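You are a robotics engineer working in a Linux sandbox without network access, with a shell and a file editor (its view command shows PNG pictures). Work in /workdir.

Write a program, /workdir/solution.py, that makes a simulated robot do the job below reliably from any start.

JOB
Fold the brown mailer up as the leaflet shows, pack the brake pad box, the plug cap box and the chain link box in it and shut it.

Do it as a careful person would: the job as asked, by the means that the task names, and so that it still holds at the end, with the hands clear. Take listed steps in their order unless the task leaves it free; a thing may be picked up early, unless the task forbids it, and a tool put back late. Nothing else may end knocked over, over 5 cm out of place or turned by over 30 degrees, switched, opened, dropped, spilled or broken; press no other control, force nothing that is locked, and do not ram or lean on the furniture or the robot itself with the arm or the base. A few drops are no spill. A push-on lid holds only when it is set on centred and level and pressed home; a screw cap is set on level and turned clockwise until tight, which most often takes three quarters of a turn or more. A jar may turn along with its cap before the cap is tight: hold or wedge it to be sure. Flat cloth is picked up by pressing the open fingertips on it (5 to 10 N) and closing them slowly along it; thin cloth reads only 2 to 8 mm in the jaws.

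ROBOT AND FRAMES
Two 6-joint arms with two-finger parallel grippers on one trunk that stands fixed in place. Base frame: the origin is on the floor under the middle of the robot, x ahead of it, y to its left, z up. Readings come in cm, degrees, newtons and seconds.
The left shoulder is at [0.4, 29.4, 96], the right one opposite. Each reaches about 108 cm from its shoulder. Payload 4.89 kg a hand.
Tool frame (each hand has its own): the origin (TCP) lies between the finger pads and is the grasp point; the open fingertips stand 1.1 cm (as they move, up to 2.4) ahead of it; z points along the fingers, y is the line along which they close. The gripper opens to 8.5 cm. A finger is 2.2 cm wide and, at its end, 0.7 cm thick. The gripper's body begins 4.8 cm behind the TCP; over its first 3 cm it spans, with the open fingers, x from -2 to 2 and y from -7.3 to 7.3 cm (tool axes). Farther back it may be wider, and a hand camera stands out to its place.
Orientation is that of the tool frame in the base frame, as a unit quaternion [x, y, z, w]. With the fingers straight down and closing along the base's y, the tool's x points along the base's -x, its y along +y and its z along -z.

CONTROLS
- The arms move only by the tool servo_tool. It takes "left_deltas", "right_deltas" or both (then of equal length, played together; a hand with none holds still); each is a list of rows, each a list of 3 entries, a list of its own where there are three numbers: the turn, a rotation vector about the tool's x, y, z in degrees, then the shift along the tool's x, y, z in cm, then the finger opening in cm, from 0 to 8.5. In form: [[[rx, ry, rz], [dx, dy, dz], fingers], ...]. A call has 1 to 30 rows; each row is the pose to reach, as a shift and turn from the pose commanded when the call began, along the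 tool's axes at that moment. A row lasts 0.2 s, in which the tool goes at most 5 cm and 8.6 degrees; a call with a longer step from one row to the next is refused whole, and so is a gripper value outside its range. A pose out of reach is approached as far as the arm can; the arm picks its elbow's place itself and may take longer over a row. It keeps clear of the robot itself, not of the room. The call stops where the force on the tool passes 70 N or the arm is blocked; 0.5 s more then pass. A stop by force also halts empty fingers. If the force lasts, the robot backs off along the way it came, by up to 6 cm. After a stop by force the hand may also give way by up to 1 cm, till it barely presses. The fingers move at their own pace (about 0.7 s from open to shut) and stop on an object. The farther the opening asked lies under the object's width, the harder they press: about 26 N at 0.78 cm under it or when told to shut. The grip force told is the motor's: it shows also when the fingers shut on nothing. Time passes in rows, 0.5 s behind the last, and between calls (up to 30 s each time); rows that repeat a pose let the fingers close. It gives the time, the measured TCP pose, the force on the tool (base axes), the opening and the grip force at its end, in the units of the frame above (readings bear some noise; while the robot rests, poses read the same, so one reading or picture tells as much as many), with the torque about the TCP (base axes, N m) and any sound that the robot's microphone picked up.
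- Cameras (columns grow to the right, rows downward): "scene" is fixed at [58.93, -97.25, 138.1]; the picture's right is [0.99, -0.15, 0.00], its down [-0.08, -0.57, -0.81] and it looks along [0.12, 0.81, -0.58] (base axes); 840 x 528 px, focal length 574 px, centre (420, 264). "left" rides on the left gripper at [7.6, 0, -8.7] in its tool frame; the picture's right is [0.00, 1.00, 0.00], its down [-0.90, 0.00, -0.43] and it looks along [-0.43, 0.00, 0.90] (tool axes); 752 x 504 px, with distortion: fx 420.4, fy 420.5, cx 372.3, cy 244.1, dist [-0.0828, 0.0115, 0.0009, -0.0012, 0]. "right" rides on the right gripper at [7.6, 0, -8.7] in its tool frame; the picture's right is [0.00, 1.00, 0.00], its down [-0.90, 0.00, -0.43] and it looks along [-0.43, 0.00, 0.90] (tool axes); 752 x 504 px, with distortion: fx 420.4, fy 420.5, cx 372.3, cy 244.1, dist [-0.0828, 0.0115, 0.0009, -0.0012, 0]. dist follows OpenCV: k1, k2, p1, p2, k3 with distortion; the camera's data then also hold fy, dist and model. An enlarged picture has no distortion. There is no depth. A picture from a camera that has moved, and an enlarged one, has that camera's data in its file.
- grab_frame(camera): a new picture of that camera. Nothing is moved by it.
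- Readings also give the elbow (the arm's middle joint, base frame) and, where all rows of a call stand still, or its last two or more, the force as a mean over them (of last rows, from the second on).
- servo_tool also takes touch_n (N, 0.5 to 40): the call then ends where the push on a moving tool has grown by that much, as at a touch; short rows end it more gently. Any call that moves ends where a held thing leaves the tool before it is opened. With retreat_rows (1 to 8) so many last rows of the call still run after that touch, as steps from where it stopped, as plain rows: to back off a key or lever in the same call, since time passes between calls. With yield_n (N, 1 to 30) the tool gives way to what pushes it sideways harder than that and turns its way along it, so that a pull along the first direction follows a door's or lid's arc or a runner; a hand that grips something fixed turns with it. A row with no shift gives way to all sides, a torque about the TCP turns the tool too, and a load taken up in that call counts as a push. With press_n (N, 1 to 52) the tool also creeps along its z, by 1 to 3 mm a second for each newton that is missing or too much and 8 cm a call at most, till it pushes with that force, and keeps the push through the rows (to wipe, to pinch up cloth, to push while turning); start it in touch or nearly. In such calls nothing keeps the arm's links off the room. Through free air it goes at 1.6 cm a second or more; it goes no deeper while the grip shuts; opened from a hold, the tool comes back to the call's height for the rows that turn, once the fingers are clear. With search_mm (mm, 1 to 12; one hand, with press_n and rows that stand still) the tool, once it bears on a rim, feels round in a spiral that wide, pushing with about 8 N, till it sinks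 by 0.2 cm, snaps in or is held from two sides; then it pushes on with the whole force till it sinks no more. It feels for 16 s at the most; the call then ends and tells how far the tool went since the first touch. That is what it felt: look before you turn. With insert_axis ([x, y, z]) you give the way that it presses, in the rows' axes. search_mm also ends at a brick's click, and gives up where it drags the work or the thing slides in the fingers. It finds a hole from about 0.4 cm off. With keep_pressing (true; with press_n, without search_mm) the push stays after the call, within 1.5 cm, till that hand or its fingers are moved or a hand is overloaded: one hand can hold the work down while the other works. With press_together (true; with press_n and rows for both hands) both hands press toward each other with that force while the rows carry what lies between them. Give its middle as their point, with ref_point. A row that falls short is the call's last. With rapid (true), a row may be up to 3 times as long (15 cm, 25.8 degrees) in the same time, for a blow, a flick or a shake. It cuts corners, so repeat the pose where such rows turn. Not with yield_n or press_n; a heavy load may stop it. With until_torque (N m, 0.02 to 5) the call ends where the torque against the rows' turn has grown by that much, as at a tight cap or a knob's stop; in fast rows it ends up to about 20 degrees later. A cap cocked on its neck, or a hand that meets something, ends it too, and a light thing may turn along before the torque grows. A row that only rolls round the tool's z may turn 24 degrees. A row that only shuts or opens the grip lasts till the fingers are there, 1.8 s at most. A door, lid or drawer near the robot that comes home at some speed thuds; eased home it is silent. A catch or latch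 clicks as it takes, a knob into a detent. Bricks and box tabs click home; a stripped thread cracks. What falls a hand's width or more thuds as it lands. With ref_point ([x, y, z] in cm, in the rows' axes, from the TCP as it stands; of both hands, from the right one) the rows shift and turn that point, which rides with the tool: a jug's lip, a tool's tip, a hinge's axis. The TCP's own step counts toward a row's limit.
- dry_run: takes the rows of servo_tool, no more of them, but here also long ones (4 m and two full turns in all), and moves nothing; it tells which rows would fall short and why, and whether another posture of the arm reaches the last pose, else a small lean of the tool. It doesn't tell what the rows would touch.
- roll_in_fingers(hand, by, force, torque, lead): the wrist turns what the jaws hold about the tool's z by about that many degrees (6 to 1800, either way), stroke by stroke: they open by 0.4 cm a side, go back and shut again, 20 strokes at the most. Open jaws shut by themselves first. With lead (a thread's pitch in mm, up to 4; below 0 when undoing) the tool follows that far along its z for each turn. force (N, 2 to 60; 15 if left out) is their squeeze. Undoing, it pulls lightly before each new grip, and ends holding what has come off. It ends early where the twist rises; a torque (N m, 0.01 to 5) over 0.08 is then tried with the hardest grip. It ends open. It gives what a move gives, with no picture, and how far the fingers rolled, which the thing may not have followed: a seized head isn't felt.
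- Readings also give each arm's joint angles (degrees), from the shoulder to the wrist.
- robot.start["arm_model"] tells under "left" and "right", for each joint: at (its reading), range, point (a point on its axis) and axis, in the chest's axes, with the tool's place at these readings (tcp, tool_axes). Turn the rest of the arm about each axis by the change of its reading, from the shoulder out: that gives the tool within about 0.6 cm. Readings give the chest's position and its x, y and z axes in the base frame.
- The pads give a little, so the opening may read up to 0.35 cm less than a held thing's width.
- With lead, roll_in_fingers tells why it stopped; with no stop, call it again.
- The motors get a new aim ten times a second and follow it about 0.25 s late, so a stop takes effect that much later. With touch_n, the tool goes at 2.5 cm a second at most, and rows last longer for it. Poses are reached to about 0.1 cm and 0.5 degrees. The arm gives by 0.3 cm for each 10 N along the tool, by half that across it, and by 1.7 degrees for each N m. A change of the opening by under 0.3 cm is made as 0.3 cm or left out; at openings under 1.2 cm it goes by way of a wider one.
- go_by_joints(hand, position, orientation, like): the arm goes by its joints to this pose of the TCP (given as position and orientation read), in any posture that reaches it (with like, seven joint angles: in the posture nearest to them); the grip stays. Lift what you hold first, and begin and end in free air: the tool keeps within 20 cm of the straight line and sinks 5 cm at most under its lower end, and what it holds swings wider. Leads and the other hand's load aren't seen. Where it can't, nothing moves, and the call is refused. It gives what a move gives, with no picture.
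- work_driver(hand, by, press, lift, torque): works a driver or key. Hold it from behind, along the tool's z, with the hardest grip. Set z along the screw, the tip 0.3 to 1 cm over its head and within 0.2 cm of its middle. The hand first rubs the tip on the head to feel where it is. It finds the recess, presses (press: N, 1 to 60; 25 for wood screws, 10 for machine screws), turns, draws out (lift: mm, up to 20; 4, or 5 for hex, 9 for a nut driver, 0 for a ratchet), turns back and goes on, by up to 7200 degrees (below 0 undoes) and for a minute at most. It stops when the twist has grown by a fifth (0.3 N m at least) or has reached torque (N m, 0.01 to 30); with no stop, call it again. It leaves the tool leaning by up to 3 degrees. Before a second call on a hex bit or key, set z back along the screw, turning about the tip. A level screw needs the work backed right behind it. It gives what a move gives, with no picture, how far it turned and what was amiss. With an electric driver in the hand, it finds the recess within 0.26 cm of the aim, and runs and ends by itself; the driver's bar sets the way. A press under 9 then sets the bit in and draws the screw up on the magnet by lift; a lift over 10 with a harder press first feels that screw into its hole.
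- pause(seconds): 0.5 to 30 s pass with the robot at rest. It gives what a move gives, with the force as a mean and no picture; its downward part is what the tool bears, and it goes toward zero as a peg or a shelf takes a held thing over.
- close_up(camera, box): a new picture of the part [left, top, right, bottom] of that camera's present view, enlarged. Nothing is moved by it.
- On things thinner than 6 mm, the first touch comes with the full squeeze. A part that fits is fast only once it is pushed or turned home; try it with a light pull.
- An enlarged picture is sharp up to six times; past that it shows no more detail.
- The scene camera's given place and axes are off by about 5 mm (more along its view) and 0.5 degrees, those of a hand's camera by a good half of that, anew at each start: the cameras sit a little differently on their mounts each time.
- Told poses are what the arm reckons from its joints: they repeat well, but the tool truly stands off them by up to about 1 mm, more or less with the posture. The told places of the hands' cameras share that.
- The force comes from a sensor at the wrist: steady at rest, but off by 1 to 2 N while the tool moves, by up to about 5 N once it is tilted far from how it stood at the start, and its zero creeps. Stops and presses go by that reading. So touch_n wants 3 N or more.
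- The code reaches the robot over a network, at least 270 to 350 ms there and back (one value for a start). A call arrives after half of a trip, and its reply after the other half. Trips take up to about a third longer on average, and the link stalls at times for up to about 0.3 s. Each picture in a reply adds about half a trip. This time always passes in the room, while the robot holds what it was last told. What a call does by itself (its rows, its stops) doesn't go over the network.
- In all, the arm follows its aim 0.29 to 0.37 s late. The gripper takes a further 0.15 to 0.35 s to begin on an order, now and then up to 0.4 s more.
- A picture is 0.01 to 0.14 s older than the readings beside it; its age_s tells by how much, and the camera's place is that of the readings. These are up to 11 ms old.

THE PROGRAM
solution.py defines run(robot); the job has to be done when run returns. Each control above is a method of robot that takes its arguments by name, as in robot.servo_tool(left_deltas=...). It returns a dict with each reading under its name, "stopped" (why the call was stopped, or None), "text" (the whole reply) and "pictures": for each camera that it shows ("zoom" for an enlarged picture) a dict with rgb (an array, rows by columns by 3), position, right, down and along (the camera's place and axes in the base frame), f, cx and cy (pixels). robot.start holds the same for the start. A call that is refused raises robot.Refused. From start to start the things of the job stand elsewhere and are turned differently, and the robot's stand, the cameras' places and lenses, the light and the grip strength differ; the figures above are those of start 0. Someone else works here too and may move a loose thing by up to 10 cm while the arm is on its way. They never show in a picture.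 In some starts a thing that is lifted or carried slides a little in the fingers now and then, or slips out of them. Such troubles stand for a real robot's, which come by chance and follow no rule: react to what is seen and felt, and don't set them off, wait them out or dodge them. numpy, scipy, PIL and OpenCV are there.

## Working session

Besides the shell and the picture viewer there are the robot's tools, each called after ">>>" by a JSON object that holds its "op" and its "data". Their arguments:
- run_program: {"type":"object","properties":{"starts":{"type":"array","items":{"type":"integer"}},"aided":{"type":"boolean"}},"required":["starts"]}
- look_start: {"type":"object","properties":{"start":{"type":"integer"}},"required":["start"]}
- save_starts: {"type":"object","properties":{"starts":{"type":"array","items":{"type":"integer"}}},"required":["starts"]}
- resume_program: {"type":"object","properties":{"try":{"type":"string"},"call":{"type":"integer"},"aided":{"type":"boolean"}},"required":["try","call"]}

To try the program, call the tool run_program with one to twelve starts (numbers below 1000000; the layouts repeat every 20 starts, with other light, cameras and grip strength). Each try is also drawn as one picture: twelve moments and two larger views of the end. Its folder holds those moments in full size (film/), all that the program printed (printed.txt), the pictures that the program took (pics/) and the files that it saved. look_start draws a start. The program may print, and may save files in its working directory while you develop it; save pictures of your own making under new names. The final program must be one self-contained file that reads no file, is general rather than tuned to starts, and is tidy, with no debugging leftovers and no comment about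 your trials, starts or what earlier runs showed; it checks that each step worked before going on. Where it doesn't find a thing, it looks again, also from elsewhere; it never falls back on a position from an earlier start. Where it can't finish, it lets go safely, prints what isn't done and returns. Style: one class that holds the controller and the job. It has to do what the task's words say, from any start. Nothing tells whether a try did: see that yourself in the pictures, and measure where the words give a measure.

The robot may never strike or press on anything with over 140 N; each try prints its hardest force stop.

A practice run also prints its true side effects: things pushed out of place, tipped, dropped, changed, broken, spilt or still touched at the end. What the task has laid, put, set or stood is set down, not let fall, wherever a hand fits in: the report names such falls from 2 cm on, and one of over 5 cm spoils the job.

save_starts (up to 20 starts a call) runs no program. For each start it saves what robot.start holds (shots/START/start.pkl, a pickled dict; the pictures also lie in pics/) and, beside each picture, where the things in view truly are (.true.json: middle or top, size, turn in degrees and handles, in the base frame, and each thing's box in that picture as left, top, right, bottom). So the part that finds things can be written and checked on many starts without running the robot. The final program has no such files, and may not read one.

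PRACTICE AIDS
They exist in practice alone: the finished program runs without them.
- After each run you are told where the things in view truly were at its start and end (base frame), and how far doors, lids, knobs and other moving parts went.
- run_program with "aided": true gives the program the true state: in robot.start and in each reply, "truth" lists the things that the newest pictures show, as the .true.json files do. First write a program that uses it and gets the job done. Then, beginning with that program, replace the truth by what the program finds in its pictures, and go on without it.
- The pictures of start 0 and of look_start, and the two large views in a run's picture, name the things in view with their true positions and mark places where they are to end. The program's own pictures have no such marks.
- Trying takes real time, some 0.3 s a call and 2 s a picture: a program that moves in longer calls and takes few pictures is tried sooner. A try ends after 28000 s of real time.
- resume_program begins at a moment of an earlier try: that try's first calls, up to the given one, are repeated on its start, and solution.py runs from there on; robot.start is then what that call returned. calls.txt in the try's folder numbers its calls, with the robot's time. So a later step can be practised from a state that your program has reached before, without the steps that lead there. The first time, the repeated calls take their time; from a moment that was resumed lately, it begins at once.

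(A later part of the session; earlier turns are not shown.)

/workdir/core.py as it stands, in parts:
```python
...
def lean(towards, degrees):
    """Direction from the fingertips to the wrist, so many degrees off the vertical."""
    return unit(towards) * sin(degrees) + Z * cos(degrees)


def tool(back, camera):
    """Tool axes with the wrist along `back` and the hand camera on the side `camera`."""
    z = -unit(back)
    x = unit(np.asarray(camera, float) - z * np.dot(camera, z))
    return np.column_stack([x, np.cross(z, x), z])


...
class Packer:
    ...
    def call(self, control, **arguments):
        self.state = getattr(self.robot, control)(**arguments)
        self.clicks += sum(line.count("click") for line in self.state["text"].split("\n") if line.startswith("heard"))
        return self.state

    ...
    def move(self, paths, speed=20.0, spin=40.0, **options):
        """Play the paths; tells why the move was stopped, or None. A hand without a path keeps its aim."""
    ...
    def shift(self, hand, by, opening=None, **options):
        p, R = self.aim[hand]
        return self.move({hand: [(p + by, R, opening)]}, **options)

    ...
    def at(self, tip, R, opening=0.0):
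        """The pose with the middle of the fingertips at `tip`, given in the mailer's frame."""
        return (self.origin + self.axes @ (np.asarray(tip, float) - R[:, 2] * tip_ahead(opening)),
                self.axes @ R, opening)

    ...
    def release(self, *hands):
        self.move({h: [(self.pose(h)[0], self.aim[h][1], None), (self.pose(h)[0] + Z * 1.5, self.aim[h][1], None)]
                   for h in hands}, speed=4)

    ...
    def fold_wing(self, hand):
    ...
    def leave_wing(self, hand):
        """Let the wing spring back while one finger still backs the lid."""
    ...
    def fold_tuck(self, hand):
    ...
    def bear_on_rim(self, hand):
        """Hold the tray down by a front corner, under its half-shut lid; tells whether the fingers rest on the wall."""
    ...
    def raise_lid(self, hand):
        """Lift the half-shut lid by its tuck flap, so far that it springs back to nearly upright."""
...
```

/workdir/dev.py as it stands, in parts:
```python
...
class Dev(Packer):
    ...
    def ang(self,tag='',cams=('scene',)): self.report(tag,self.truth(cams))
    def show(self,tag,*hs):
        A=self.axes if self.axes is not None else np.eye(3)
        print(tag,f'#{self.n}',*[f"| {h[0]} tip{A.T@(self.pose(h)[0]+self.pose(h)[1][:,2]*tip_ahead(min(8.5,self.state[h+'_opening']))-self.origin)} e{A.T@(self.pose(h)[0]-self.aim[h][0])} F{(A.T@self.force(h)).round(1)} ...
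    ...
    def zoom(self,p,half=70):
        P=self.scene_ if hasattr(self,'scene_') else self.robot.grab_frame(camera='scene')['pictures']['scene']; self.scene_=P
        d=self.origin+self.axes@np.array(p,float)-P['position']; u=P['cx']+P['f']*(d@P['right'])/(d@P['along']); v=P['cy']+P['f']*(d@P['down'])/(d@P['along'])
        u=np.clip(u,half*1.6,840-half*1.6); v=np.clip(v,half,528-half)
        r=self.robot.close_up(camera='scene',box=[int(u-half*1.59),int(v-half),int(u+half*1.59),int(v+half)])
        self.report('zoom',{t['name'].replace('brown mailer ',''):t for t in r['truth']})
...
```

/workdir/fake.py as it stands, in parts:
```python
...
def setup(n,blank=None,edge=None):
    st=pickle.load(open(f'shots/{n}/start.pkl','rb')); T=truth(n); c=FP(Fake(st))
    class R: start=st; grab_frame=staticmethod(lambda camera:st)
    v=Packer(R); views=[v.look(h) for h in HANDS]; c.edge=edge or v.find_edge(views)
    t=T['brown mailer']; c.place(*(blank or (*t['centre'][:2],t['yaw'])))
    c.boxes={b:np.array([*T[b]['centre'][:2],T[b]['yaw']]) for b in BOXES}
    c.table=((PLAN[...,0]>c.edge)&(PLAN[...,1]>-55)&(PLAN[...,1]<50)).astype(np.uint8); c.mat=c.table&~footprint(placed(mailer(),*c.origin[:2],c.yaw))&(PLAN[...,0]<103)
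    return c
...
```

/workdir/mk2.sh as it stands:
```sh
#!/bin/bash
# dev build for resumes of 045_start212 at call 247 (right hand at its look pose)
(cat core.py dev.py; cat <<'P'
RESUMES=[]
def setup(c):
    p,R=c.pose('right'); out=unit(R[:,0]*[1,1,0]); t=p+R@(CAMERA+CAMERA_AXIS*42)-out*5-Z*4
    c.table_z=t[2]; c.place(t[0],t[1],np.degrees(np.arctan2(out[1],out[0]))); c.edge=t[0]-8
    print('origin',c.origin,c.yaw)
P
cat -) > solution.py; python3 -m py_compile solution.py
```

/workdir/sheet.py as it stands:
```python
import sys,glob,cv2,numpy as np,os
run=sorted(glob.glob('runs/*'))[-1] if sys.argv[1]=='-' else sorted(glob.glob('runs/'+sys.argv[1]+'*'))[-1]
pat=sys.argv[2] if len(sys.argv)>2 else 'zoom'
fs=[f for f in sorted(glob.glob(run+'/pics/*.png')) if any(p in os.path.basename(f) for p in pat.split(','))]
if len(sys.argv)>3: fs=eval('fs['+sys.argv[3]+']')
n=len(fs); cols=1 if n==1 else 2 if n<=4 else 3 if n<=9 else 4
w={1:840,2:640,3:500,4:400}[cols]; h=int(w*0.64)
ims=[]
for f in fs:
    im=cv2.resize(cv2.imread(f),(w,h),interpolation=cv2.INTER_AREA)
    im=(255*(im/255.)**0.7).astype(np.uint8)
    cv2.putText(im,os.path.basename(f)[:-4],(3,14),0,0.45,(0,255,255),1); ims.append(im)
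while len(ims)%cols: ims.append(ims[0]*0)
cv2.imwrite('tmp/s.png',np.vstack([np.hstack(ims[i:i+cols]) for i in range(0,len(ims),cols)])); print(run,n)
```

```bash
cd /workdir && d=$(ls -d runs/* | tail -1) && sed -E 's/ [lr](I|O|T|FE|BE)=[0-9]+//g; s/ F=90//' $d/log.txt && python3 sheet.py - zoom
```

```text
origin [71.07 -0.07 73.82] -90.11459652377224
  [tuck] #18 B=89 lW=172 rW=97 Tuck=113 pose [ 71.4   -0.2  -88.77] tilt 0 off [0.13 0.33] 1.3
  [left] #22 B=89 lW=103 Lid=7 rW=97 Tuck=110 pose [ 72.2   -0.2  -88.77] tilt 0 off [0.13 1.13] 1.3
[-4.25  3.31 11.8 ] [-7.87  1.26 11.8 ]
   >> 23 go left hand out of reach, approached as far as the arm can: row 11 (row 11: joint 6 at its end (1 is at the shoulder); short by 3.6 cm and 2.0 degrees)
pre #23 | l tip[-11.34  -2.26  11.78] e[0. 0. 0.] F[-0.1 -2.2  0.3] g0.0 | r tip[ 0.78  4.08 16.02] e[-0.02  0.02  0.04] F[ 0.7 -1.2  3. ] g3.84
  [zoom] #24 B=89 lW=103 Lid=8 rW=97 Tuck=110 pose [ 72.2   -0.2  -88.77] tilt 0 off [0.13 1.13] 1.3
   >> 25 go left hand out of reach, approached as far as the arm can: row 3 (row 3: joint 6 at its end (1 is at the shoulder); short by 1.6 cm and 2.0 degrees)
in #25 | l tip[-9.11 -0.41 11.75] e[0. 0. 0.] F[ 0.1 -2.6 -0.3] g0.0 | r tip[ 0.78  4.09 16.01] e[-0.02  0.03  0.03] F[ 0.4 -1.1  2.7] g3.84
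  [zoom] #26 B=89 lW=103 Lid=8 rW=97 Tuck=110 pose [ 72.2   -0.2  -88.77] tilt 0 off [0.13 1.13] 1.3
   >> 27 go left hand out of reach, approached as far as the arm can: row 3 (row 3: joint 6 at its end (1 is at the shoulder); short by 1.0 cm and 2.0 degrees)
85 #27 | l tip[-7.93  0.54 11.8 ] e[0. 0. 0.] F[-0.2 -2.8 -0.5] g0.0 | r tip[ 0.77  4.09 16.02] e[-0.02  0.03  0.04] F[ 0.1 -1.3  2.9] g3.84
  [85] #28 B=89 lW=103 Lid=8 rW=97 Tuck=110 pose [ 72.2   -0.2  -88.46] tilt 0 off [0.13 1.13] 1.7
   >> 29 go left hand out of reach, approached as far as the arm can: row 3 (row 3: joint 6 at its end (1 is at the shoulder); short by 1.1 cm and 2.0 degrees)
  [   back] #30 B=89 lW=119 Lid=8 rW=97 Tuck=110 pose [ 72.2   -0.2  -88.46] tilt 0 off [0.13 1.13] 1.7
   >> 31 go left hand out of reach, approached as far as the arm can: row 2 (row 2: joint 6 at its end (1 is at the shoulder); short by 0.7 cm and 3.0 degrees)
78 #31 | l tip[-6.37  1.88 11.78] e[0. 0. 0.] F[-1.  -2.7 -0.4] g0.0 | r tip[ 0.77  4.09 16.02] e[-0.02  0.03  0.04] F[ 0.  -1.   2.4] g3.84
  [78] #32 B=89 lW=124 Lid=8 rW=97 Tuck=110 pose [ 72.2   -0.2  -88.46] tilt 0 off [0.13 1.13] 1.7
   >> 33 go left hand out of reach, approached as far as the arm can: row 2 (row 2: joint 6 at its end (1 is at the shoulder); short by 1.0 cm and 3.0 degrees)
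  [   back] #34 B=89 lW=132 Lid=8 rW=97 Tuck=110 pose [ 72.2   -0.2  -88.46] tilt 0 off [0.13 1.13] 1.7
   >> 35 go left hand out of reach, approached as far as the arm can: row 1 (row 1: joint 6 at its end (1 is at the shoulder); short by 0.5 cm and 4.0 degrees)
71 #35 | l tip[-5.85  2.39 11.79] e[0. 0. 0.] F[-0.9 -2.7 -0.6] g0.0 | r tip[ 0.78  4.09 16.02] e[-0.02  0.03  0.04] F[ 0.6 -0.8  2.9] g3.84
  [71] #36 B=89 lW=132 Lid=8 rW=97 Tuck=110 pose [ 72.2   -0.2  -88.46] tilt 0 off [0.13 1.13] 1.7
   >> 37 go left hand out of reach, approached as far as the arm can: row 1 (row 1: joint 6 at its end (1 is at the shoulder); short by 0.8 cm and 2.0 degrees)
  [   back] #38 B=89 lW=134 Lid=8 rW=97 Tuck=110 pose [ 72.2   -0.2  -88.46] tilt 0 off [0.13 1.13] 1.7
   >> 39 go left hand out of reach, approached as far as the arm can: row 1 (row 1: joint 6 at its end (1 is at the shoulder); short by 0.6 cm and 4.0 degrees)
64 #39 | l tip[-5.83  2.46 11.81] e[0. 0. 0.] F[-0.5 -3.  -0.3] g0.0 | r tip[ 0.77  4.09 16.02] e[-0.02  0.03  0.04] F[ 0.2 -0.8  2.9] g3.84
  [64] #40 B=89 lW=134 Lid=8 rW=97 Tuck=110 pose [ 72.2   -0.2  -88.46] tilt 0 off [0.13 1.13] 1.7
   >> 41 go left hand out of reach, approached as far as the arm can: row 1 (row 1: joint 6 at its end (1 is at the shoulder); short by 0.7 cm and 2.0 degrees)
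  [   back] #42 B=89 lW=136 Lid=8 rW=97 Tuck=110 pose [ 72.2   -0.2  -88.46] tilt 0 off [0.13 1.13] 1.7
  [zoom] #43 B=89 lW=136 Lid=8 rW=97 Tuck=110 pose [ 72.2   -0.2  -88.46] tilt 0 off [0.13 1.13] 1.7
  [later] #45 B=89 lW=136 Lid=8 rW=97 Tuck=110 pose [ 72.2   -0.2  -88.46] tilt 0 off [0.13 1.13] 1.7
runs/050_start212 3
```

View /workdir/tmp/s.png

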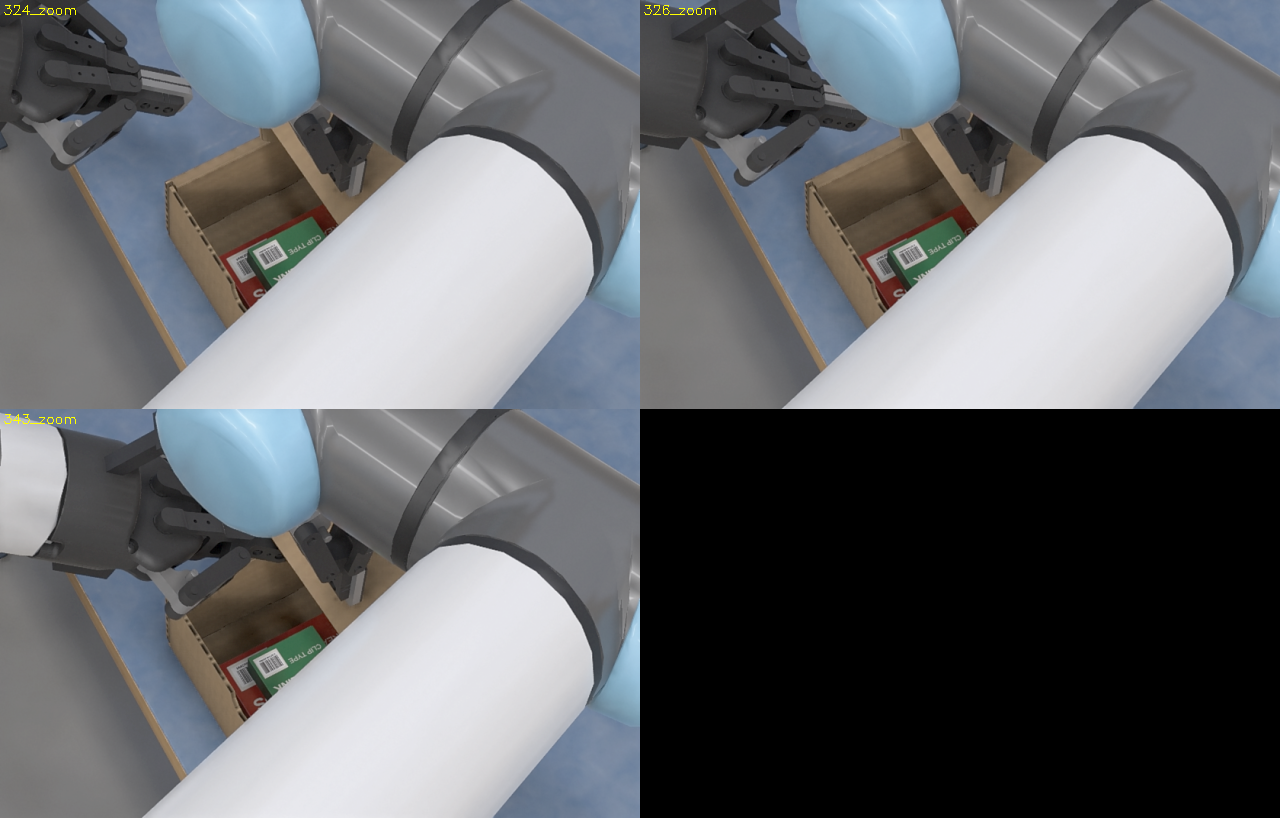

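```bash
cd /workdir && ./mk2.sh <<'E'
def go(c):
    setup(c)
    c.bear_on_rim('right'); c.raise_lid('left'); c.fold_wing('left'); c.release('right'); c.shift('right',c.axes@X*12)
    c.fold_tuck('right'); c.ang('tuck'); c.leave_wing('left'); c.ang('left')
    out=-X; R=tool(lean(0.1*out-Y,48),-Y)
    def P(x,y): return c.at(out*x+Y*y+Z*11.3,R)
    c.move({'left':[P(17,-3),P(4.5,-3)]}); c.show('pre'); c.zoom([0,0,12],70)
    c.move({'left':[P(4.5,2.2)]},speed=8); c.show('in'); c.zoom([0,0,12],70)
    for x in (7.4,7.9,8.4,8.9):
        c.move({'left':[P(x,2.2)]},speed=5); c.show(str(x)); c.ang(str(x))
        c.move({'left':[P(4.5,2.2)]},speed=5); c.ang('   back')
    c.zoom([0,0,12],70)
    c.call('pause',seconds=15); c.ang('later')
E
```

```text
(no output)
```

>>> {"op": "resume_program", "data": {"try": "045_start212", "call": 247, "aided": true}}

```text
start 212: the program ran to its end; ended at 831 s after 45 calls; force stops 0; side effects: parts mailer flap is still touched; picture: runs/051_start212/film.png
truly, at the start (base frame, cm): brown mailer middle [75.5, 3.9, 74.1], turned -70.0 degrees; brake pad box middle [71.3, 46.9, 74.8], turned 102.0 degrees; brown mailer inside top [75.9, 4.0, 74.3], turned -70.0 degrees; plug cap box middle [77.9, -25.6, 74.8], turned 86.0 degrees; chain link box middle [70.6, -17.8, 74.8], turned -137.0 degrees; brown mailer right front ear middle [71.1, -9.9, 74.1], turned to -0.0 degrees (shut 90.0, open 0.0); brown mailer left inner wall middle [68.9, 22.5, 74.1], turned to 0.0 degrees (shut 90.0, open 0.0); brown mailer left wall top middle [70.1, 19.1, 74.1], turned to 0.0 degrees (shut 90.0, open 0.0); brown mailer right inner wall middle [82.1, -14.7, 74.1], turned to 0.0 degrees (shut 90.0, open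 0.0); brown mailer left outer wall middle [71.3, 15.8, 74.1], turned to -0.0 degrees (shut 90.0, open 0.0); brown mailer right wall top middle [81.0, -11.4, 74.1], turned to 0.0 degrees (shut 90.0, open 0.0); brown mailer left front ear middle [63.4, 11.8, 74.1], turned to -0.0 degrees (shut 90.0, open 0.0); brown mailer right outer wall middle [79.8, -8.0, 74.1], turned to -0.0 degrees (shut 90.0, open 0.0); brown mailer front wall middle [67.2, 0.9, 74.1], turned to 0.0 degrees (shut 90.0, open 0.0); brown mailer left back ear middle [79.9, 17.7, 74.1], turned to 0.0 degrees (shut 90.0, open 0.0); brown mailer right back ear middle [87.6, -4.0, 74.1], turned to 0.0 degrees (shut 90.0, open 0.0)
truly, at the end (base frame, cm): brown mailer middle [71.7, -0.2, 74.1], turned -89.0 degrees; brake pad box middle [71.8, 2.5, 75.1], turned -179.0 degrees; plug cap box middle [71.8, -3.3, 75.1], turned 1.0 degrees; chain link box middle [71.4, 1.9, 76.8], turned -179.0 degrees; brown mailer tuck flap middle [74.2, -0.2, 90.3], turned to 112.9 degrees (shut 90.0, open 0.0); brown mailer left lid wing middle [74.6, 8.3, 86.0], turned to 83.4 degrees (shut 90.0, open 0.0); brown mailer lid middle [77.1, -0.1, 86.1], turned to 4.2 degrees (shut 90.0, open 0.0); brown mailer left wall top middle [71.5, 8.8, 80.7], turned to 80.0 degrees (shut 90.0, open 0.0); brown mailer right lid wing middle [74.9, -8.1, 86.0], turned to 96.8 degrees (shut 90.0, open 0.0); brown mailer left inner wall middle [71.5, 8.4, 77.6], turned to 99.3 degrees (shut 90.0, open 0.0); brown mailer left outer wall middle [71.5, 9.2, 77.4], turned to 89.7 degrees (shut 90.0, open 0.0); brown mailer left front ear middle [68.4, 8.8, 77.3], turned to 89.5 degrees (shut 90.0, open 0.0); brown mailer front wall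 middle [66.0, -0.3, 77.4], turned to 90.3 degrees (shut 90.0, open 0.0); brown mailer back wall middle [77.4, -0.1, 77.4], turned to 89.0 degrees (shut 90.0, open 0.0); brown mailer right wall top middle [71.8, -9.2, 80.6], turned to 90.6 degrees (shut 90.0, open 0.0); brown mailer right inner wall middle [71.8, -8.8, 77.4], turned to 88.8 degrees (shut 90.0, open 0.0)
truly, parts that move: brown mailer right front ear turns from 90 (shut) to 0 (open) degrees: -0 at the start, -0 to -0 on the way, -0 at the end; brown mailer left inner wall turns from 90 (shut) to 0 (open) degrees: 0 at the start, 0 to 99.3 on the way, 99.3 at the end; brown mailer left wall top turns from 90 (shut) to 0 (open) degrees: 0 at the start, 0 to 80 on the way, 80 at the end; brown mailer right inner wall turns from 90 (shut) to 0 (open) degrees: 0 at the start, 0 to 97.6 on the way, 88.8 at the end; brown mailer left outer wall turns from 90 (shut) to 0 (open) degrees: -0 at the start, -0 to 89.7 on the way, 89.7 at the end; brown mailer right wall top turns from 90 (shut) to 0 (open) degrees: 0 at the start, 0 to 91.8 on the way, 90.6 at the end; brown mailer left front ear turns from 90 (shut) to 0 (open) degrees: -0 at the start, -0 to 89.5 on the way, 89.5 at the end; brown mailer right outer wall turns from 90 (shut) to 0 (open) degrees: -0 at the start, -0 to 90.1 on the way, 89.6 at the end
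```

```bash
cd /workdir && d=$(ls -d runs/* | tail -1) && sed -E 's/ [lr](I|O|T|FE|BE)=[0-9]+//g; s/ F=90//; s/e\[[^]]*\] //g' $d/log.txt
```

```text
origin [71.07 -0.07 73.82] -90.11459652377224
  [tuck] #18 B=89 lW=172 Lid=2 rW=97 Tuck=112 pose [ 71.5   -0.2  -89.39] tilt 0 off [0.13 0.43] 0.7
  [left] #22 B=89 lW=104 Lid=4 rW=97 Tuck=113 pose [ 71.6   -0.2  -89.08] tilt 0 off [0.13 0.53] 1.0
pre #23 | l tip[-4.64 -2.99 11.21] F[ 0.4 -1.4 -0.1] g0.0 | r tip[ 0.77  4.12 16.05] F[-0.1 -1.8  2.7] g3.92
  [zoom] #24 B=89 lW=103 Lid=4 rW=97 Tuck=113 pose [ 71.6   -0.2  -89.08] tilt 0 off [0.13 0.53] 1.0
in #25 | l tip[-4.68  2.24 11.22] F[ 0.2 -1.9 -0.4] g0.0 | r tip[ 0.77  4.13 16.06] F[ 0.6 -2.2  3. ] g3.92
  [zoom] #26 B=89 lW=103 Lid=4 rW=97 Tuck=113 pose [ 71.6   -0.2  -89.08] tilt 0 off [0.13 0.53] 1.0
7.4 #27 | l tip[-7.58  2.22 11.24] F[ 0.5 -1.7 -0.5] g0.0 | r tip[ 0.77  4.12 16.05] F[ 1.4 -2.   2.7] g3.92
  [7.4] #28 B=89 lW=75 Lid=4 rW=97 Tuck=113 pose [ 71.6   -0.2  -89.08] tilt 0 off [0.13 0.53] 1.0
  [   back] #30 B=89 lW=84 Lid=4 rW=97 Tuck=113 pose [ 71.6   -0.2  -89.08] tilt 0 off [0.13 0.53] 1.0
7.9 #31 | l tip[-8.06  2.28 11.27] F[ 0.8 -1.  -0.5] g0.0 | r tip[ 0.77  4.12 16.05] F[ 0.9 -2.1  2.9] g3.92
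  [7.9] #32 B=89 lW=68 Lid=4 rW=97 Tuck=113 pose [ 71.6   -0.2  -89.08] tilt 0 off [0.13 0.53] 1.0
  [   back] #34 B=89 lW=84 Lid=4 rW=97 Tuck=113 pose [ 71.6   -0.2  -89.08] tilt 0 off [0.13 0.53] 1.0
8.4 #35 | l tip[-8.58  2.24 11.27] F[ 0.8 -1.8  0. ] g0.0 | r tip[ 0.77  4.13 16.05] F[ 1.3 -1.8  3.1] g3.92
  [8.4] #36 B=89 lW=62 Lid=4 rW=97 Tuck=113 pose [ 71.6   -0.2  -89.08] tilt 0 off [0.13 0.53] 1.0
  [   back] #38 B=89 lW=84 Lid=4 rW=97 Tuck=113 pose [ 71.6   -0.2  -89.08] tilt 0 off [0.13 0.53] 1.0
8.9 #39 | l tip[-9.01  2.25 11.25] F[ 1.  -1.6 -0.3] g0.0 | r tip[ 0.77  4.12 16.05] F[ 1.  -1.9  3. ] g3.92
  [8.9] #40 B=89 lW=57 Lid=4 rW=97 Tuck=113 pose [ 71.6   -0.2  -89.08] tilt 0 off [0.13 0.53] 1.0
  [   back] #42 B=89 lW=83 Lid=4 rW=97 Tuck=113 pose [ 71.6   -0.2  -89.08] tilt 0 off [0.13 0.53] 1.0
  [zoom] #43 B=89 lW=83 Lid=4 rW=97 Tuck=113 pose [ 71.6   -0.2  -89.08] tilt 0 off [0.13 0.53] 1.0
  [later] #45 B=89 lW=83 Lid=4 rW=97 Tuck=113 pose [ 71.7   -0.2  -89.08] tilt 0 off [0.13 0.63] 1.0
```

```bash
cd /workdir && wc -l core.py && cat core.py | sed -n 1,420p
```

```text
1014 core.py
import re
from contextlib import suppress
from functools import partial
from itertools import product

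import cv2
import numpy as np
from scipy.spatial.transform import Rotation

HANDS = ("left", "right")
SIDE = {"left": -1, "right": 1}
X, Y, Z = np.eye(3)
CARD = 0.3  # thickness of the card, cm
GIVE = 0.045  # how far the arm gives under a press, cm per N
SHOULDER = {"left": np.array([6.0, 42, 96]), "right": np.array([6.0, -42, 96])}
REACH = 89.5  # how far from the shoulder the wrist is taken
WRIST = 24.0  # from the TCP back to the wrist
CAMERA, CAMERA_AXIS = np.array([7.6, 0, -8.7]), np.array([-0.43, 0, 0.9])  # in the tool frame
BOXES = {"brake pad box": (8.8, 5.2, 1.7), "plug cap box": (7.6, 2.8, 1.7), "chain link box": (5.0, 4.0, 1.6)}
# Where each box goes in the tray: x, y and the height of what it lies on.
BERTHS = {"brake pad box": (-2.1, 0.3, CARD), "plug cap box": (3.0, 0.3, CARD), "chain link box": (-2.1, 0.3, CARD + 1.7)}

# The mailer's frame has its origin under the middle of the base and y towards the lid.
# Its half at x > 0, panel by panel: what the panel hangs on, a point and the axis of that crease, its flat outline.
PANELS = {
    "base": (None, (0, 0), X, [(0, -5.65), (9.33, -5.65), (9.33, 5.65), (0, 5.65)]),
    "front": ("base", (0, -5.65), -X, [(0, -12.1), (9, -12.1), (9, -5.65), (0, -5.65)]),
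    "back": ("base", (0, 5.65), X, [(0, 5.65), (9, 5.65), (9, 12.16), (0, 12.16)]),
    "front_ear": ("front", (9, 0), -Y, [(9, -5.8), (14.15, -5.8), (14.15, -10.35), (11.7, -11.75), (9, -11.9)]),
    "back_ear": ("back", (9, 0), -Y, [(9, 5.8), (14.15, 5.8), (14.15, 10.35), (11.7, 11.75), (9, 11.9)]),
    "outer": ("base", (9.33, 0), -Y, [(9.33, -5.75), (15.84, -5.75), (15.84, 5.75), (9.33, 5.75)]),
    "inner": ("outer", (15.84, 0), -Y, [(15.84, -5.35), (22.8, -5.05), (22.8, 5.05), (15.84, 5.35)]),
    "lid": ("back", (0, 12.16), X, [(0, 12.16), (8.19, 12.16), (8.19, 23.14), (0, 23.14)]),
    "wing": ("lid", (8.19, 0), -Y, [(8.19, 12.3), (10, 12.9), (12, 14.5), (13.75, 17), (13.75, 20.4), (8.19, 22.4)]),
    "tuck": ("lid", (0, 23.14), X, [(0, 23.14), (7.7, 23.14), (7.7, 26.5), (7, 28.2), (5.3, 28.9), (0, 28.9)]),
}
WALLS = dict(front=87, back=85, front_ear=90, back_ear=90)
TRAY = dict(front=90, back=90, front_ear=90, back_ear=90, outer=90, inner=180)
SHUT = dict(TRAY, wing=90, tuck=90, lid=90)
CORNER = np.array([14.15, 5.78, 0])  # inside corner between an ear and a side flap
PIVOT = np.array([0, 8.4, 0])  # middle of the flat blank
# Plan of the table: one cell a centimetre, rows along x and columns along y.
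PLAN = np.stack(np.meshgrid(np.arange(35.0, 125), np.arange(-80.0, 81), indexing="ij"), axis=-1)


def unit(v):
    v = np.asarray(v, float)
    return v / np.linalg.norm(v)


def turn(axis, degrees):
    return Rotation.from_rotvec(unit(axis) * np.radians(degrees)).as_matrix()


def cos(degrees):
    return np.cos(np.radians(degrees))


def sin(degrees):
    return np.sin(np.radians(degrees))


def wrap(degrees, period=360.0):
    return (degrees + period / 2) % period - period / 2


def lean(towards, degrees):
    """Direction from the fingertips to the wrist, so many degrees off the vertical."""
    return unit(towards) * sin(degrees) + Z * cos(degrees)


def tool(back, camera):
    """Tool axes with the wrist along `back` and the hand camera on the side `camera`."""
    z = -unit(back)
    x = unit(np.asarray(camera, float) - z * np.dot(camera, z))
    return np.column_stack([x, np.cross(z, x), z])


def tip_ahead(opening):
    """How far the fingertips stand ahead of the TCP."""
    return np.sqrt(5.715 ** 2 - (opening / 2 - 0.54) ** 2) - 3.29


def tip_extent(R, direction, opening=0.0):
    """How far the fingers' ends stand out from the middle of the tips in that direction."""
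    x, y, z = R.T @ direction
    half = opening / 2
    return 1.1 * abs(x) + max((half + 0.65) * abs(y), (half + 1.25) * abs(y) - 0.7 * z)


def mailer(**folds):
    """The mailer's panels with their creases folded by so many degrees."""
    frames, pieces = {None: (np.eye(3), Z * CARD / 2)}, []
    for name, (parent, point, axis, outline) in PANELS.items():
        (R, t), S, crease = frames[parent], turn(axis, folds.get(name, 0)), np.array([*point, 0])
        frames[name] = R, t = R @ S, t + R @ (crease - S @ crease)
        points = np.pad(outline, ((0, 0), (0, 1))) @ R.T + t
        pieces += [points, points * [-1, 1, 1]]
    return pieces


def cuboid(size):
    return [np.array([(i, j, k) for i in (-0.5, 0.5) for j in (-0.5, 0.5) for k in (0, 1)]) * size]


def placed(pieces, x, y, yaw, z=0.0):
    R = turn(Z, yaw)
    return [points @ R.T + [x, y, z] for points in pieces]


def project(view, points):
    d = points - view["position"]
    depth = np.maximum(d @ view["along"], 1.0)
    return np.stack([view["cx"] + view["f"] * (d @ view["right"]) / depth,
                     view["cy"] + view["f"] * (d @ view["down"]) / depth], axis=-1)


def paint(shape, outlines):
    """Mask of convex pieces whose corners are given as (column, row)."""
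    mask = np.zeros(shape, np.uint8)
    for corners in outlines:
        cv2.fillConvexPoly(mask, cv2.convexHull(np.round(corners * 16).astype(np.int32)), 1, shift=4)
    return mask


def silhouette(view, pieces):
    return paint(view["mat"].shape, [project(view, points) for points in pieces])


def footprint(pieces):
    return paint(PLAN.shape[:2], [(points[:, :2] - PLAN[0, 0])[:, ::-1] for points in pieces])


def from_above(views, colour, z):
    """Which cells of the plan show that colour in any view, at height z."""
    cells = np.dstack([PLAN, np.full(PLAN.shape[:2], z)])
    return np.max([cv2.remap(view[colour].astype(np.uint8), project(view, cells).astype(np.float32), None,
                             cv2.INTER_NEAREST) for view in views], axis=0)


def clearance(mask):
    """Distance of each cell from the nearest set one."""
    return cv2.distanceTransform((mask == 0).astype(np.uint8), cv2.DIST_L2, cv2.DIST_MASK_PRECISE)


def fit(views, evidence, shape, guesses, steps):
    """Climb from the best guess to the values at which shape(*values) covers most evidence.

    Also gives the mean evidence under that silhouette."""
    def score(values):
        pieces = shape(*values)
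        masks = [silhouette(view, pieces) for view in views]
        areas = [cv2.countNonZero(mask) for mask in masks]
        return sum(cv2.mean(e, mask)[0] * area for e, mask, area in zip(evidence, masks, areas)), sum(areas)

    values = np.array(max(guesses, key=score), float)
    best = score(values)
    for scale in 0.5 ** np.arange(5):
        better = True
        while better:
            better = False
            for step in np.vstack([np.diag(steps), -np.diag(steps)]) * scale:
                trial = score(values + step)
                if trial[0] > best[0] + 1e-3:
                    values, best, better = values + step, trial, True
    return values, best[0] / max(best[1], 1)


class Packer:
    def __init__(self, robot):
        self.robot = robot
        self.state = robot.start
        self.aim = {h: self.pose(h) for h in HANDS}
        self.sent = dict(self.aim)
        self.grip = {h: float(np.clip(round(self.state[h + "_opening"], 1), 0, 8.5)) for h in HANDS}
        self.table_z = 74.0
        self.edge = None
        self.origin = self.axes = self.yaw = None
        self.mat_colour = {}
        self.mat = self.table = None
        self.boxes = {}
        self.in_hand = {}
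        self.clicks = 0

    # ---- controller
    def pose(self, hand):
        return (np.array(self.state[hand + "_position"], float),
                Rotation.from_quat(self.state[hand + "_orientation"]).as_matrix())

    def force(self, hand):
        return np.array(self.state[hand + "_wrist_force"], float)

    def call(self, control, **arguments):
        self.state = getattr(self.robot, control)(**arguments)
        self.clicks += sum(line.count("click") for line in self.state["text"].split("\n") if line.startswith("heard"))
        return self.state

    def rows(self, paths, speed, spin):
        """Cut {hand: [(tcp, axes, opening), ...]} into rows that the hands play together."""
        rows = {h: [] for h in paths}
        last = {h: (*self.sent[h], self.grip[h]) for h in paths}
        for i in range(max(map(len, paths.values()))):
            legs, count = {}, 1
            for h, path in paths.items():
                p0, R0, g0 = last[h]
                p, R, g = path[min(i, len(path) - 1)]
                last[h] = (p, R, g0 if g is None else g)
                rotation = Rotation.from_matrix(R0.T @ R).as_rotvec()
                legs[h] = (p0, R0, p - p0, rotation, last[h][2])
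                seconds = max(np.linalg.norm(p - p0) / speed, np.degrees(np.linalg.norm(rotation)) / spin)
                count = max(count, int(np.ceil(seconds / 0.2 - 1e-6)))
            for h, (p0, R0, shift, rotation, g) in legs.items():
                rows[h] += [(p0 + shift * k, R0 @ Rotation.from_rotvec(rotation * k).as_matrix(), g)
                            for k in np.arange(1, count + 1) / count]
        return rows

    def move(self, paths, speed=20.0, spin=40.0, **options):
        """Play the paths; tells why the move was stopped, or None. A hand without a path keeps its aim."""
        while any(paths.values()):
            rows = self.rows(paths, speed, spin)
            count = min(30, max(map(len, rows.values())))
            batch = {h: rows[h][:count] if h in rows else [(*self.aim[h], self.grip[h])] * count
                     for h in HANDS if h in rows or self.sent[h] is not self.aim[h]}
            deltas = {}
            for h in batch:
                p0, R0 = self.sent[h]
                deltas[h + "_deltas"] = [[Rotation.from_matrix(R0.T @ R).as_rotvec(degrees=True).tolist(),
                                          (R0.T @ (p - p0)).tolist(), float(g)] for p, R, g in batch[h]]
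            reply = self.call("servo_tool", **deltas, **options)
            if reply["stopped"]:
                self.sent = {h: self.pose(h) for h in HANDS}
                if "left the tool" not in reply["text"]:
                    self.aim.update({h: self.sent[h] for h in rows})
                    if "touch_n" not in options:
                        raise RuntimeError(f"a move was stopped ({reply['stopped']})")
                    return reply["stopped"]
                count = max(1, int(re.search(r"stopped in row (\d+)", reply["text"])[1]) - 1)
            for h in batch:
                p, R, self.grip[h] = batch[h][count - 1]
                self.aim[h] = self.pose(h) if f"{h} hand out of reach" in reply["text"] else (p, R)
                if not reply["stopped"]:
                    self.sent[h] = self.aim[h]
            paths = {h: rows[h][count:] for h in rows}
        return None

    def insist(self, hand, limit=1.6):
        """Make up for what the arm gives, till the tool stands where it was aimed."""
        goal, R = self.aim[hand]
        for _ in range(3):
            short = goal - self.pose(hand)[0]
            extra = self.aim[hand][0] - goal + 1.3 * short
            if np.linalg.norm(short) < 0.12 or np.linalg.norm(self.aim[hand][0] - goal) > limit - 0.05:
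                break
            self.move({hand: [(goal + extra * min(1, limit / np.linalg.norm(extra)), R, None)]}, speed=2)

    def shift(self, hand, by, opening=None, **options):
        p, R = self.aim[hand]
        return self.move({hand: [(p + by, R, opening)]}, **options)

    def above(self, hand, p, R, z):
        """The point over p at height z at least, drawn in as far as the arm's reach asks."""
        p = np.array([*p[:2], max(p[2], z)])
        arm = p - R[:, 2] * WRIST - SHOULDER[hand]
        return p - unit(arm * [1, 1, 0]) * max(0, np.hypot(*arm[:2]) - np.sqrt(REACH ** 2 - arm[2] ** 2))

    def approach(self, paths, height=26.0):
        """Go from above to the start of each hand's path, and along it."""
        full = {}
        for h, path in paths.items():
            (p0, R0), (p, R, g) = self.aim[h], path[0]
            z = self.table_z + height
            start, end = self.above(h, p0, R0, z), self.above(h, p, R, z)
            half_way = tool(-R0[:, 2] - R[:, 2], -X)  # a wide turn passes the middle of the wrist's range
            wide = R0[1, 0] * R[1, 0] < 0 and np.trace(R0.T @ R) < 1
            full[h] = [(start, R0, None)] + [((start + end) / 2, half_way, g)] * int(wide) + [(end, R, g)] + path
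        self.move(full)

    def rest(self, *hands):
        self.approach({h: [(np.array([56.0, -SIDE[h] * 42, self.table_z + 32]), tool(Z, -X), None)] for h in hands})

    # ---- seeing
    def look(self, hand):
        """A picture from that hand with a mask for each colour; colours are judged against the blue mat."""
        view = dict(self.robot.grab_frame(camera=hand)["pictures"][hand])
        f, cx, cy = view["f"], view["cx"], view["cy"]
        rgb = cv2.undistort(view["rgb"], np.array([[f, 0, cx], [0, view.get("fy", f), cy], [0, 0, 1]]),
                            np.array(view.get("dist", np.zeros(5))), None, np.array([[f, 0, cx], [0, f, cy], [0, 0, 1]]))
        red, green, blue = np.log(cv2.GaussianBlur(rgb.astype(np.float32), (0, 0), 1.0) + 6).transpose(2, 0, 1)
        colour = np.dstack([red - green, blue - green, green])
        if hand not in self.mat_colour:
            bright = green > np.median(green) - 0.5
            mat = bright & (np.abs(blue - red - np.percentile((blue - red)[bright], 88)) < 0.1)
            self.mat_colour[hand] = np.median(colour[mat], axis=0)
        r, b, light = (colour - self.mat_colour[hand]).transpose(2, 0, 1)
        yellow = np.exp(2.2 * light) * (1 - np.exp(2.2 * (b + 0.23))) > 1.1  # glare does not change this measure
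        view["mat"] = (np.hypot(r, b) < 0.15) & (light > -1.0)
        view["card"] = (np.hypot(r - 0.34, (b + 0.5) / 1.2) < 0.11) & (light > -1.2) & ~yellow
        view["pale"] = ~view["mat"] & ~view["card"] & (light > -0.3)
        for name, mask in (("brake pad box", (r > 0.42) & (b > -0.1 - 0.45 * r)),
                           ("plug cap box", (r > 0.12) & (r < 0.6) & ((b < -0.8) | yellow)),
                           ("chain link box", (b < -0.22) & (r < -0.1 - 0.5 * b) & (r < 0.1))):
            view[name] = cv2.morphologyEx(mask.astype(np.uint8), cv2.MORPH_CLOSE, np.ones((7, 7), np.uint8))
        return view

    def view_pose(self, target, R, distance):
        return np.asarray(target, float) - R @ (CAMERA + CAMERA_AXIS * distance), R, 8.5

    def overview(self, spread=22.0, tilt=12.0):
        R = tool(lean(-X, tilt), -X)
        self.approach({h: [self.view_pose([82, -SIDE[h] * spread, self.table_z], R, 62)] for h in HANDS})
        return [self.look(h) for h in HANDS]

    def search(self, what, finder, views=None):
        """What the finder makes of the views; where it finds nothing, it gets others from elsewhere."""
        for spread, tilt in ((22, 12), (38, 12), (15, 0), (32, -6)):
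            found = finder(views or self.overview(spread, tilt))
            if found is not None:
                return found
            views = None
        raise RuntimeError(f"the {what} cannot be seen")

    def find_edge(self, views):
        """Where the mat begins, ahead of the robot."""
        xs, ys = np.arange(40, 80, 0.1), np.arange(-50.0, 51)
        points = np.stack(np.meshgrid(xs, ys, [self.table_z], indexing="ij"), axis=-1)[:, :, 0]
        edges = []
        for view in views:
            mat = cv2.remap(view["mat"].astype(np.uint8), project(view, points).astype(np.float32), None, cv2.INTER_NEAREST)
            mat = cv2.morphologyEx(mat, cv2.MORPH_OPEN, np.ones((21, 1), np.uint8))
            firsts = xs[mat.argmax(axis=0)][mat.any(axis=0)]
            if len(firsts) > 15:
                edges.append(np.median(firsts[np.abs(firsts - np.percentile(firsts, 15)) < 0.8]))
        return np.mean(edges) if edges else None

    def card_evidence(self, views):
        return [view["card"] - (view["mat"] + 0.5 * view["pale"]).astype(np.float32) for view in views]

    def find_blank(self, views):
        """x, y, yaw of the flat blank and the height it lies at."""
        plan = from_above(views, "card", self.table_z).astype(np.float32) - from_above(views, "mat", self.table_z)
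        flat, matches = mailer(), []
        for yaw in range(0, 360, 4):
            pattern = paint((61, 61), [points[:, 1::-1] for points in placed(flat, 30, 30, yaw)])
            match = cv2.filter2D(plan, -1, pattern.astype(np.float32), borderType=cv2.BORDER_CONSTANT)
            matches.append((match.max(), *PLAN.reshape(-1, 2)[match.argmax()], yaw, self.table_z))
        pose, cover = fit(views, self.card_evidence(views), lambda *pose: placed(flat, *pose),
                          [match[1:] for match in sorted(matches)[-6:]], (1, 1, 3, 1))
        return pose if cover > 0.6 else None

    def box_evidence(self, name, view):
        other = np.any([view[colour] for colour in ("mat", "card", *BOXES)], axis=0)
        return np.select([view[name] > 0, other], [1, -1], 0.6 * view["pale"]).astype(np.float32)

    def spot_box(self, name, views, floor=0.0):
        """Where the colour of a box shows that lies `floor` above the table."""
        plan = cv2.blur((from_above(views, name, self.table_z + floor + 1) & self.table).astype(np.float32), (5, 5))
        return PLAN.reshape(-1, 2)[cv2.GaussianBlur(plan, (0, 0), 1.5).argmax()] if plan.max() > 0.2 else None

    def find_box(self, name, views):
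        """x, y, yaw of a box on the table."""
        spot = self.spot_box(name, views)
        if spot is None:
            return None
        pose, cover = fit(views, [self.box_evidence(name, view) for view in views],
                          lambda *pose: placed(cuboid(BOXES[name]), *pose, self.table_z),
                          [(*spot, yaw) for yaw in range(0, 180, 15)], (0.8, 0.8, 10))
        return pose if cover > 0.5 else None

    def agrees(self, pose):
        """Whether a pose seen is the one that the mailer was given, within what the cameras can tell."""
        return np.linalg.norm(pose[:2] - self.origin[:2]) < 0.9 and abs(wrap(pose[2] - self.yaw)) < 2.5

    def outline(self, view, pieces):
        return silhouette(view, placed(pieces, *self.origin[:2], self.yaw, self.table_z)) > 0

    def mismatch(self, views, pieces):
        """The share of the mailer's expected outline in which the mat shows instead."""
        return np.concatenate([view["mat"][self.outline(view, pieces)] for view in views]).mean()

    def folded(self, hand, before, after, azimuth=0.0):
        """Look from that hand's side whether the card has left the shape `before` for the shape `after`."""
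        out = self.axes @ turn(Z, azimuth * SIDE[hand]) @ X * SIDE[hand]
        self.approach({hand: [self.view_pose(self.origin + out * 5 + Z * 4, tool(lean(out, 20), out), 42)]})
        view = self.look(hand)
        if self.mismatch([view], after) > 0.35:
            return False
        vacated = self.outline(view, before) & (clearance(self.outline(view, after)) > 7)
        return (view["card"] & vacated).sum() <= 0.35 * vacated.sum()

    def find_tray(self, views, lid=0, **flaps):
        """x, y, yaw of the tray, whose lid is shut by about that angle."""
        def shape(x, y, yaw, angle):
            return placed(mailer(**TRAY, **flaps, lid=angle), x, y, yaw, self.table_z)

        guesses = [(self.origin[0] + dx, self.origin[1] + dy, self.yaw, lid) for dx, dy in product((0, -4, 4, -8, 8), repeat=2)]
        pose, cover = fit(views, self.card_evidence(views), shape, guesses, (1, 1, 4, 4))
        return pose[:3] if cover > 0.3 else None

    def track_tray(self, views=None, **folds):
        """Follow the tray if it has been moved."""
        pose = self.search("mailer", partial(self.find_tray, **folds), views)
        if not self.agrees(pose):
            self.place(*pose)

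    def survey(self):
        """Find the table, the flat blank and the boxes."""
        views = self.overview()
        *pose, z = self.search("mailer", self.find_blank, views)
        if self.edge is None:
            self.table_z = z
            self.place(*pose)
            self.feel_table()
            self.edge = self.search("table's edge", self.find_edge, views)
        self.place(*pose)
        self.mat = from_above(views, "mat", self.table_z)
        solid = cv2.morphologyEx(self.mat, cv2.MORPH_OPEN, np.ones((5, 5), np.uint8))
        self.table = paint(solid.shape, [np.argwhere(solid)[:, ::-1]])
        for name in BOXES:
            self.boxes[name] = self.search(name, partial(self.find_box, name), views)
```

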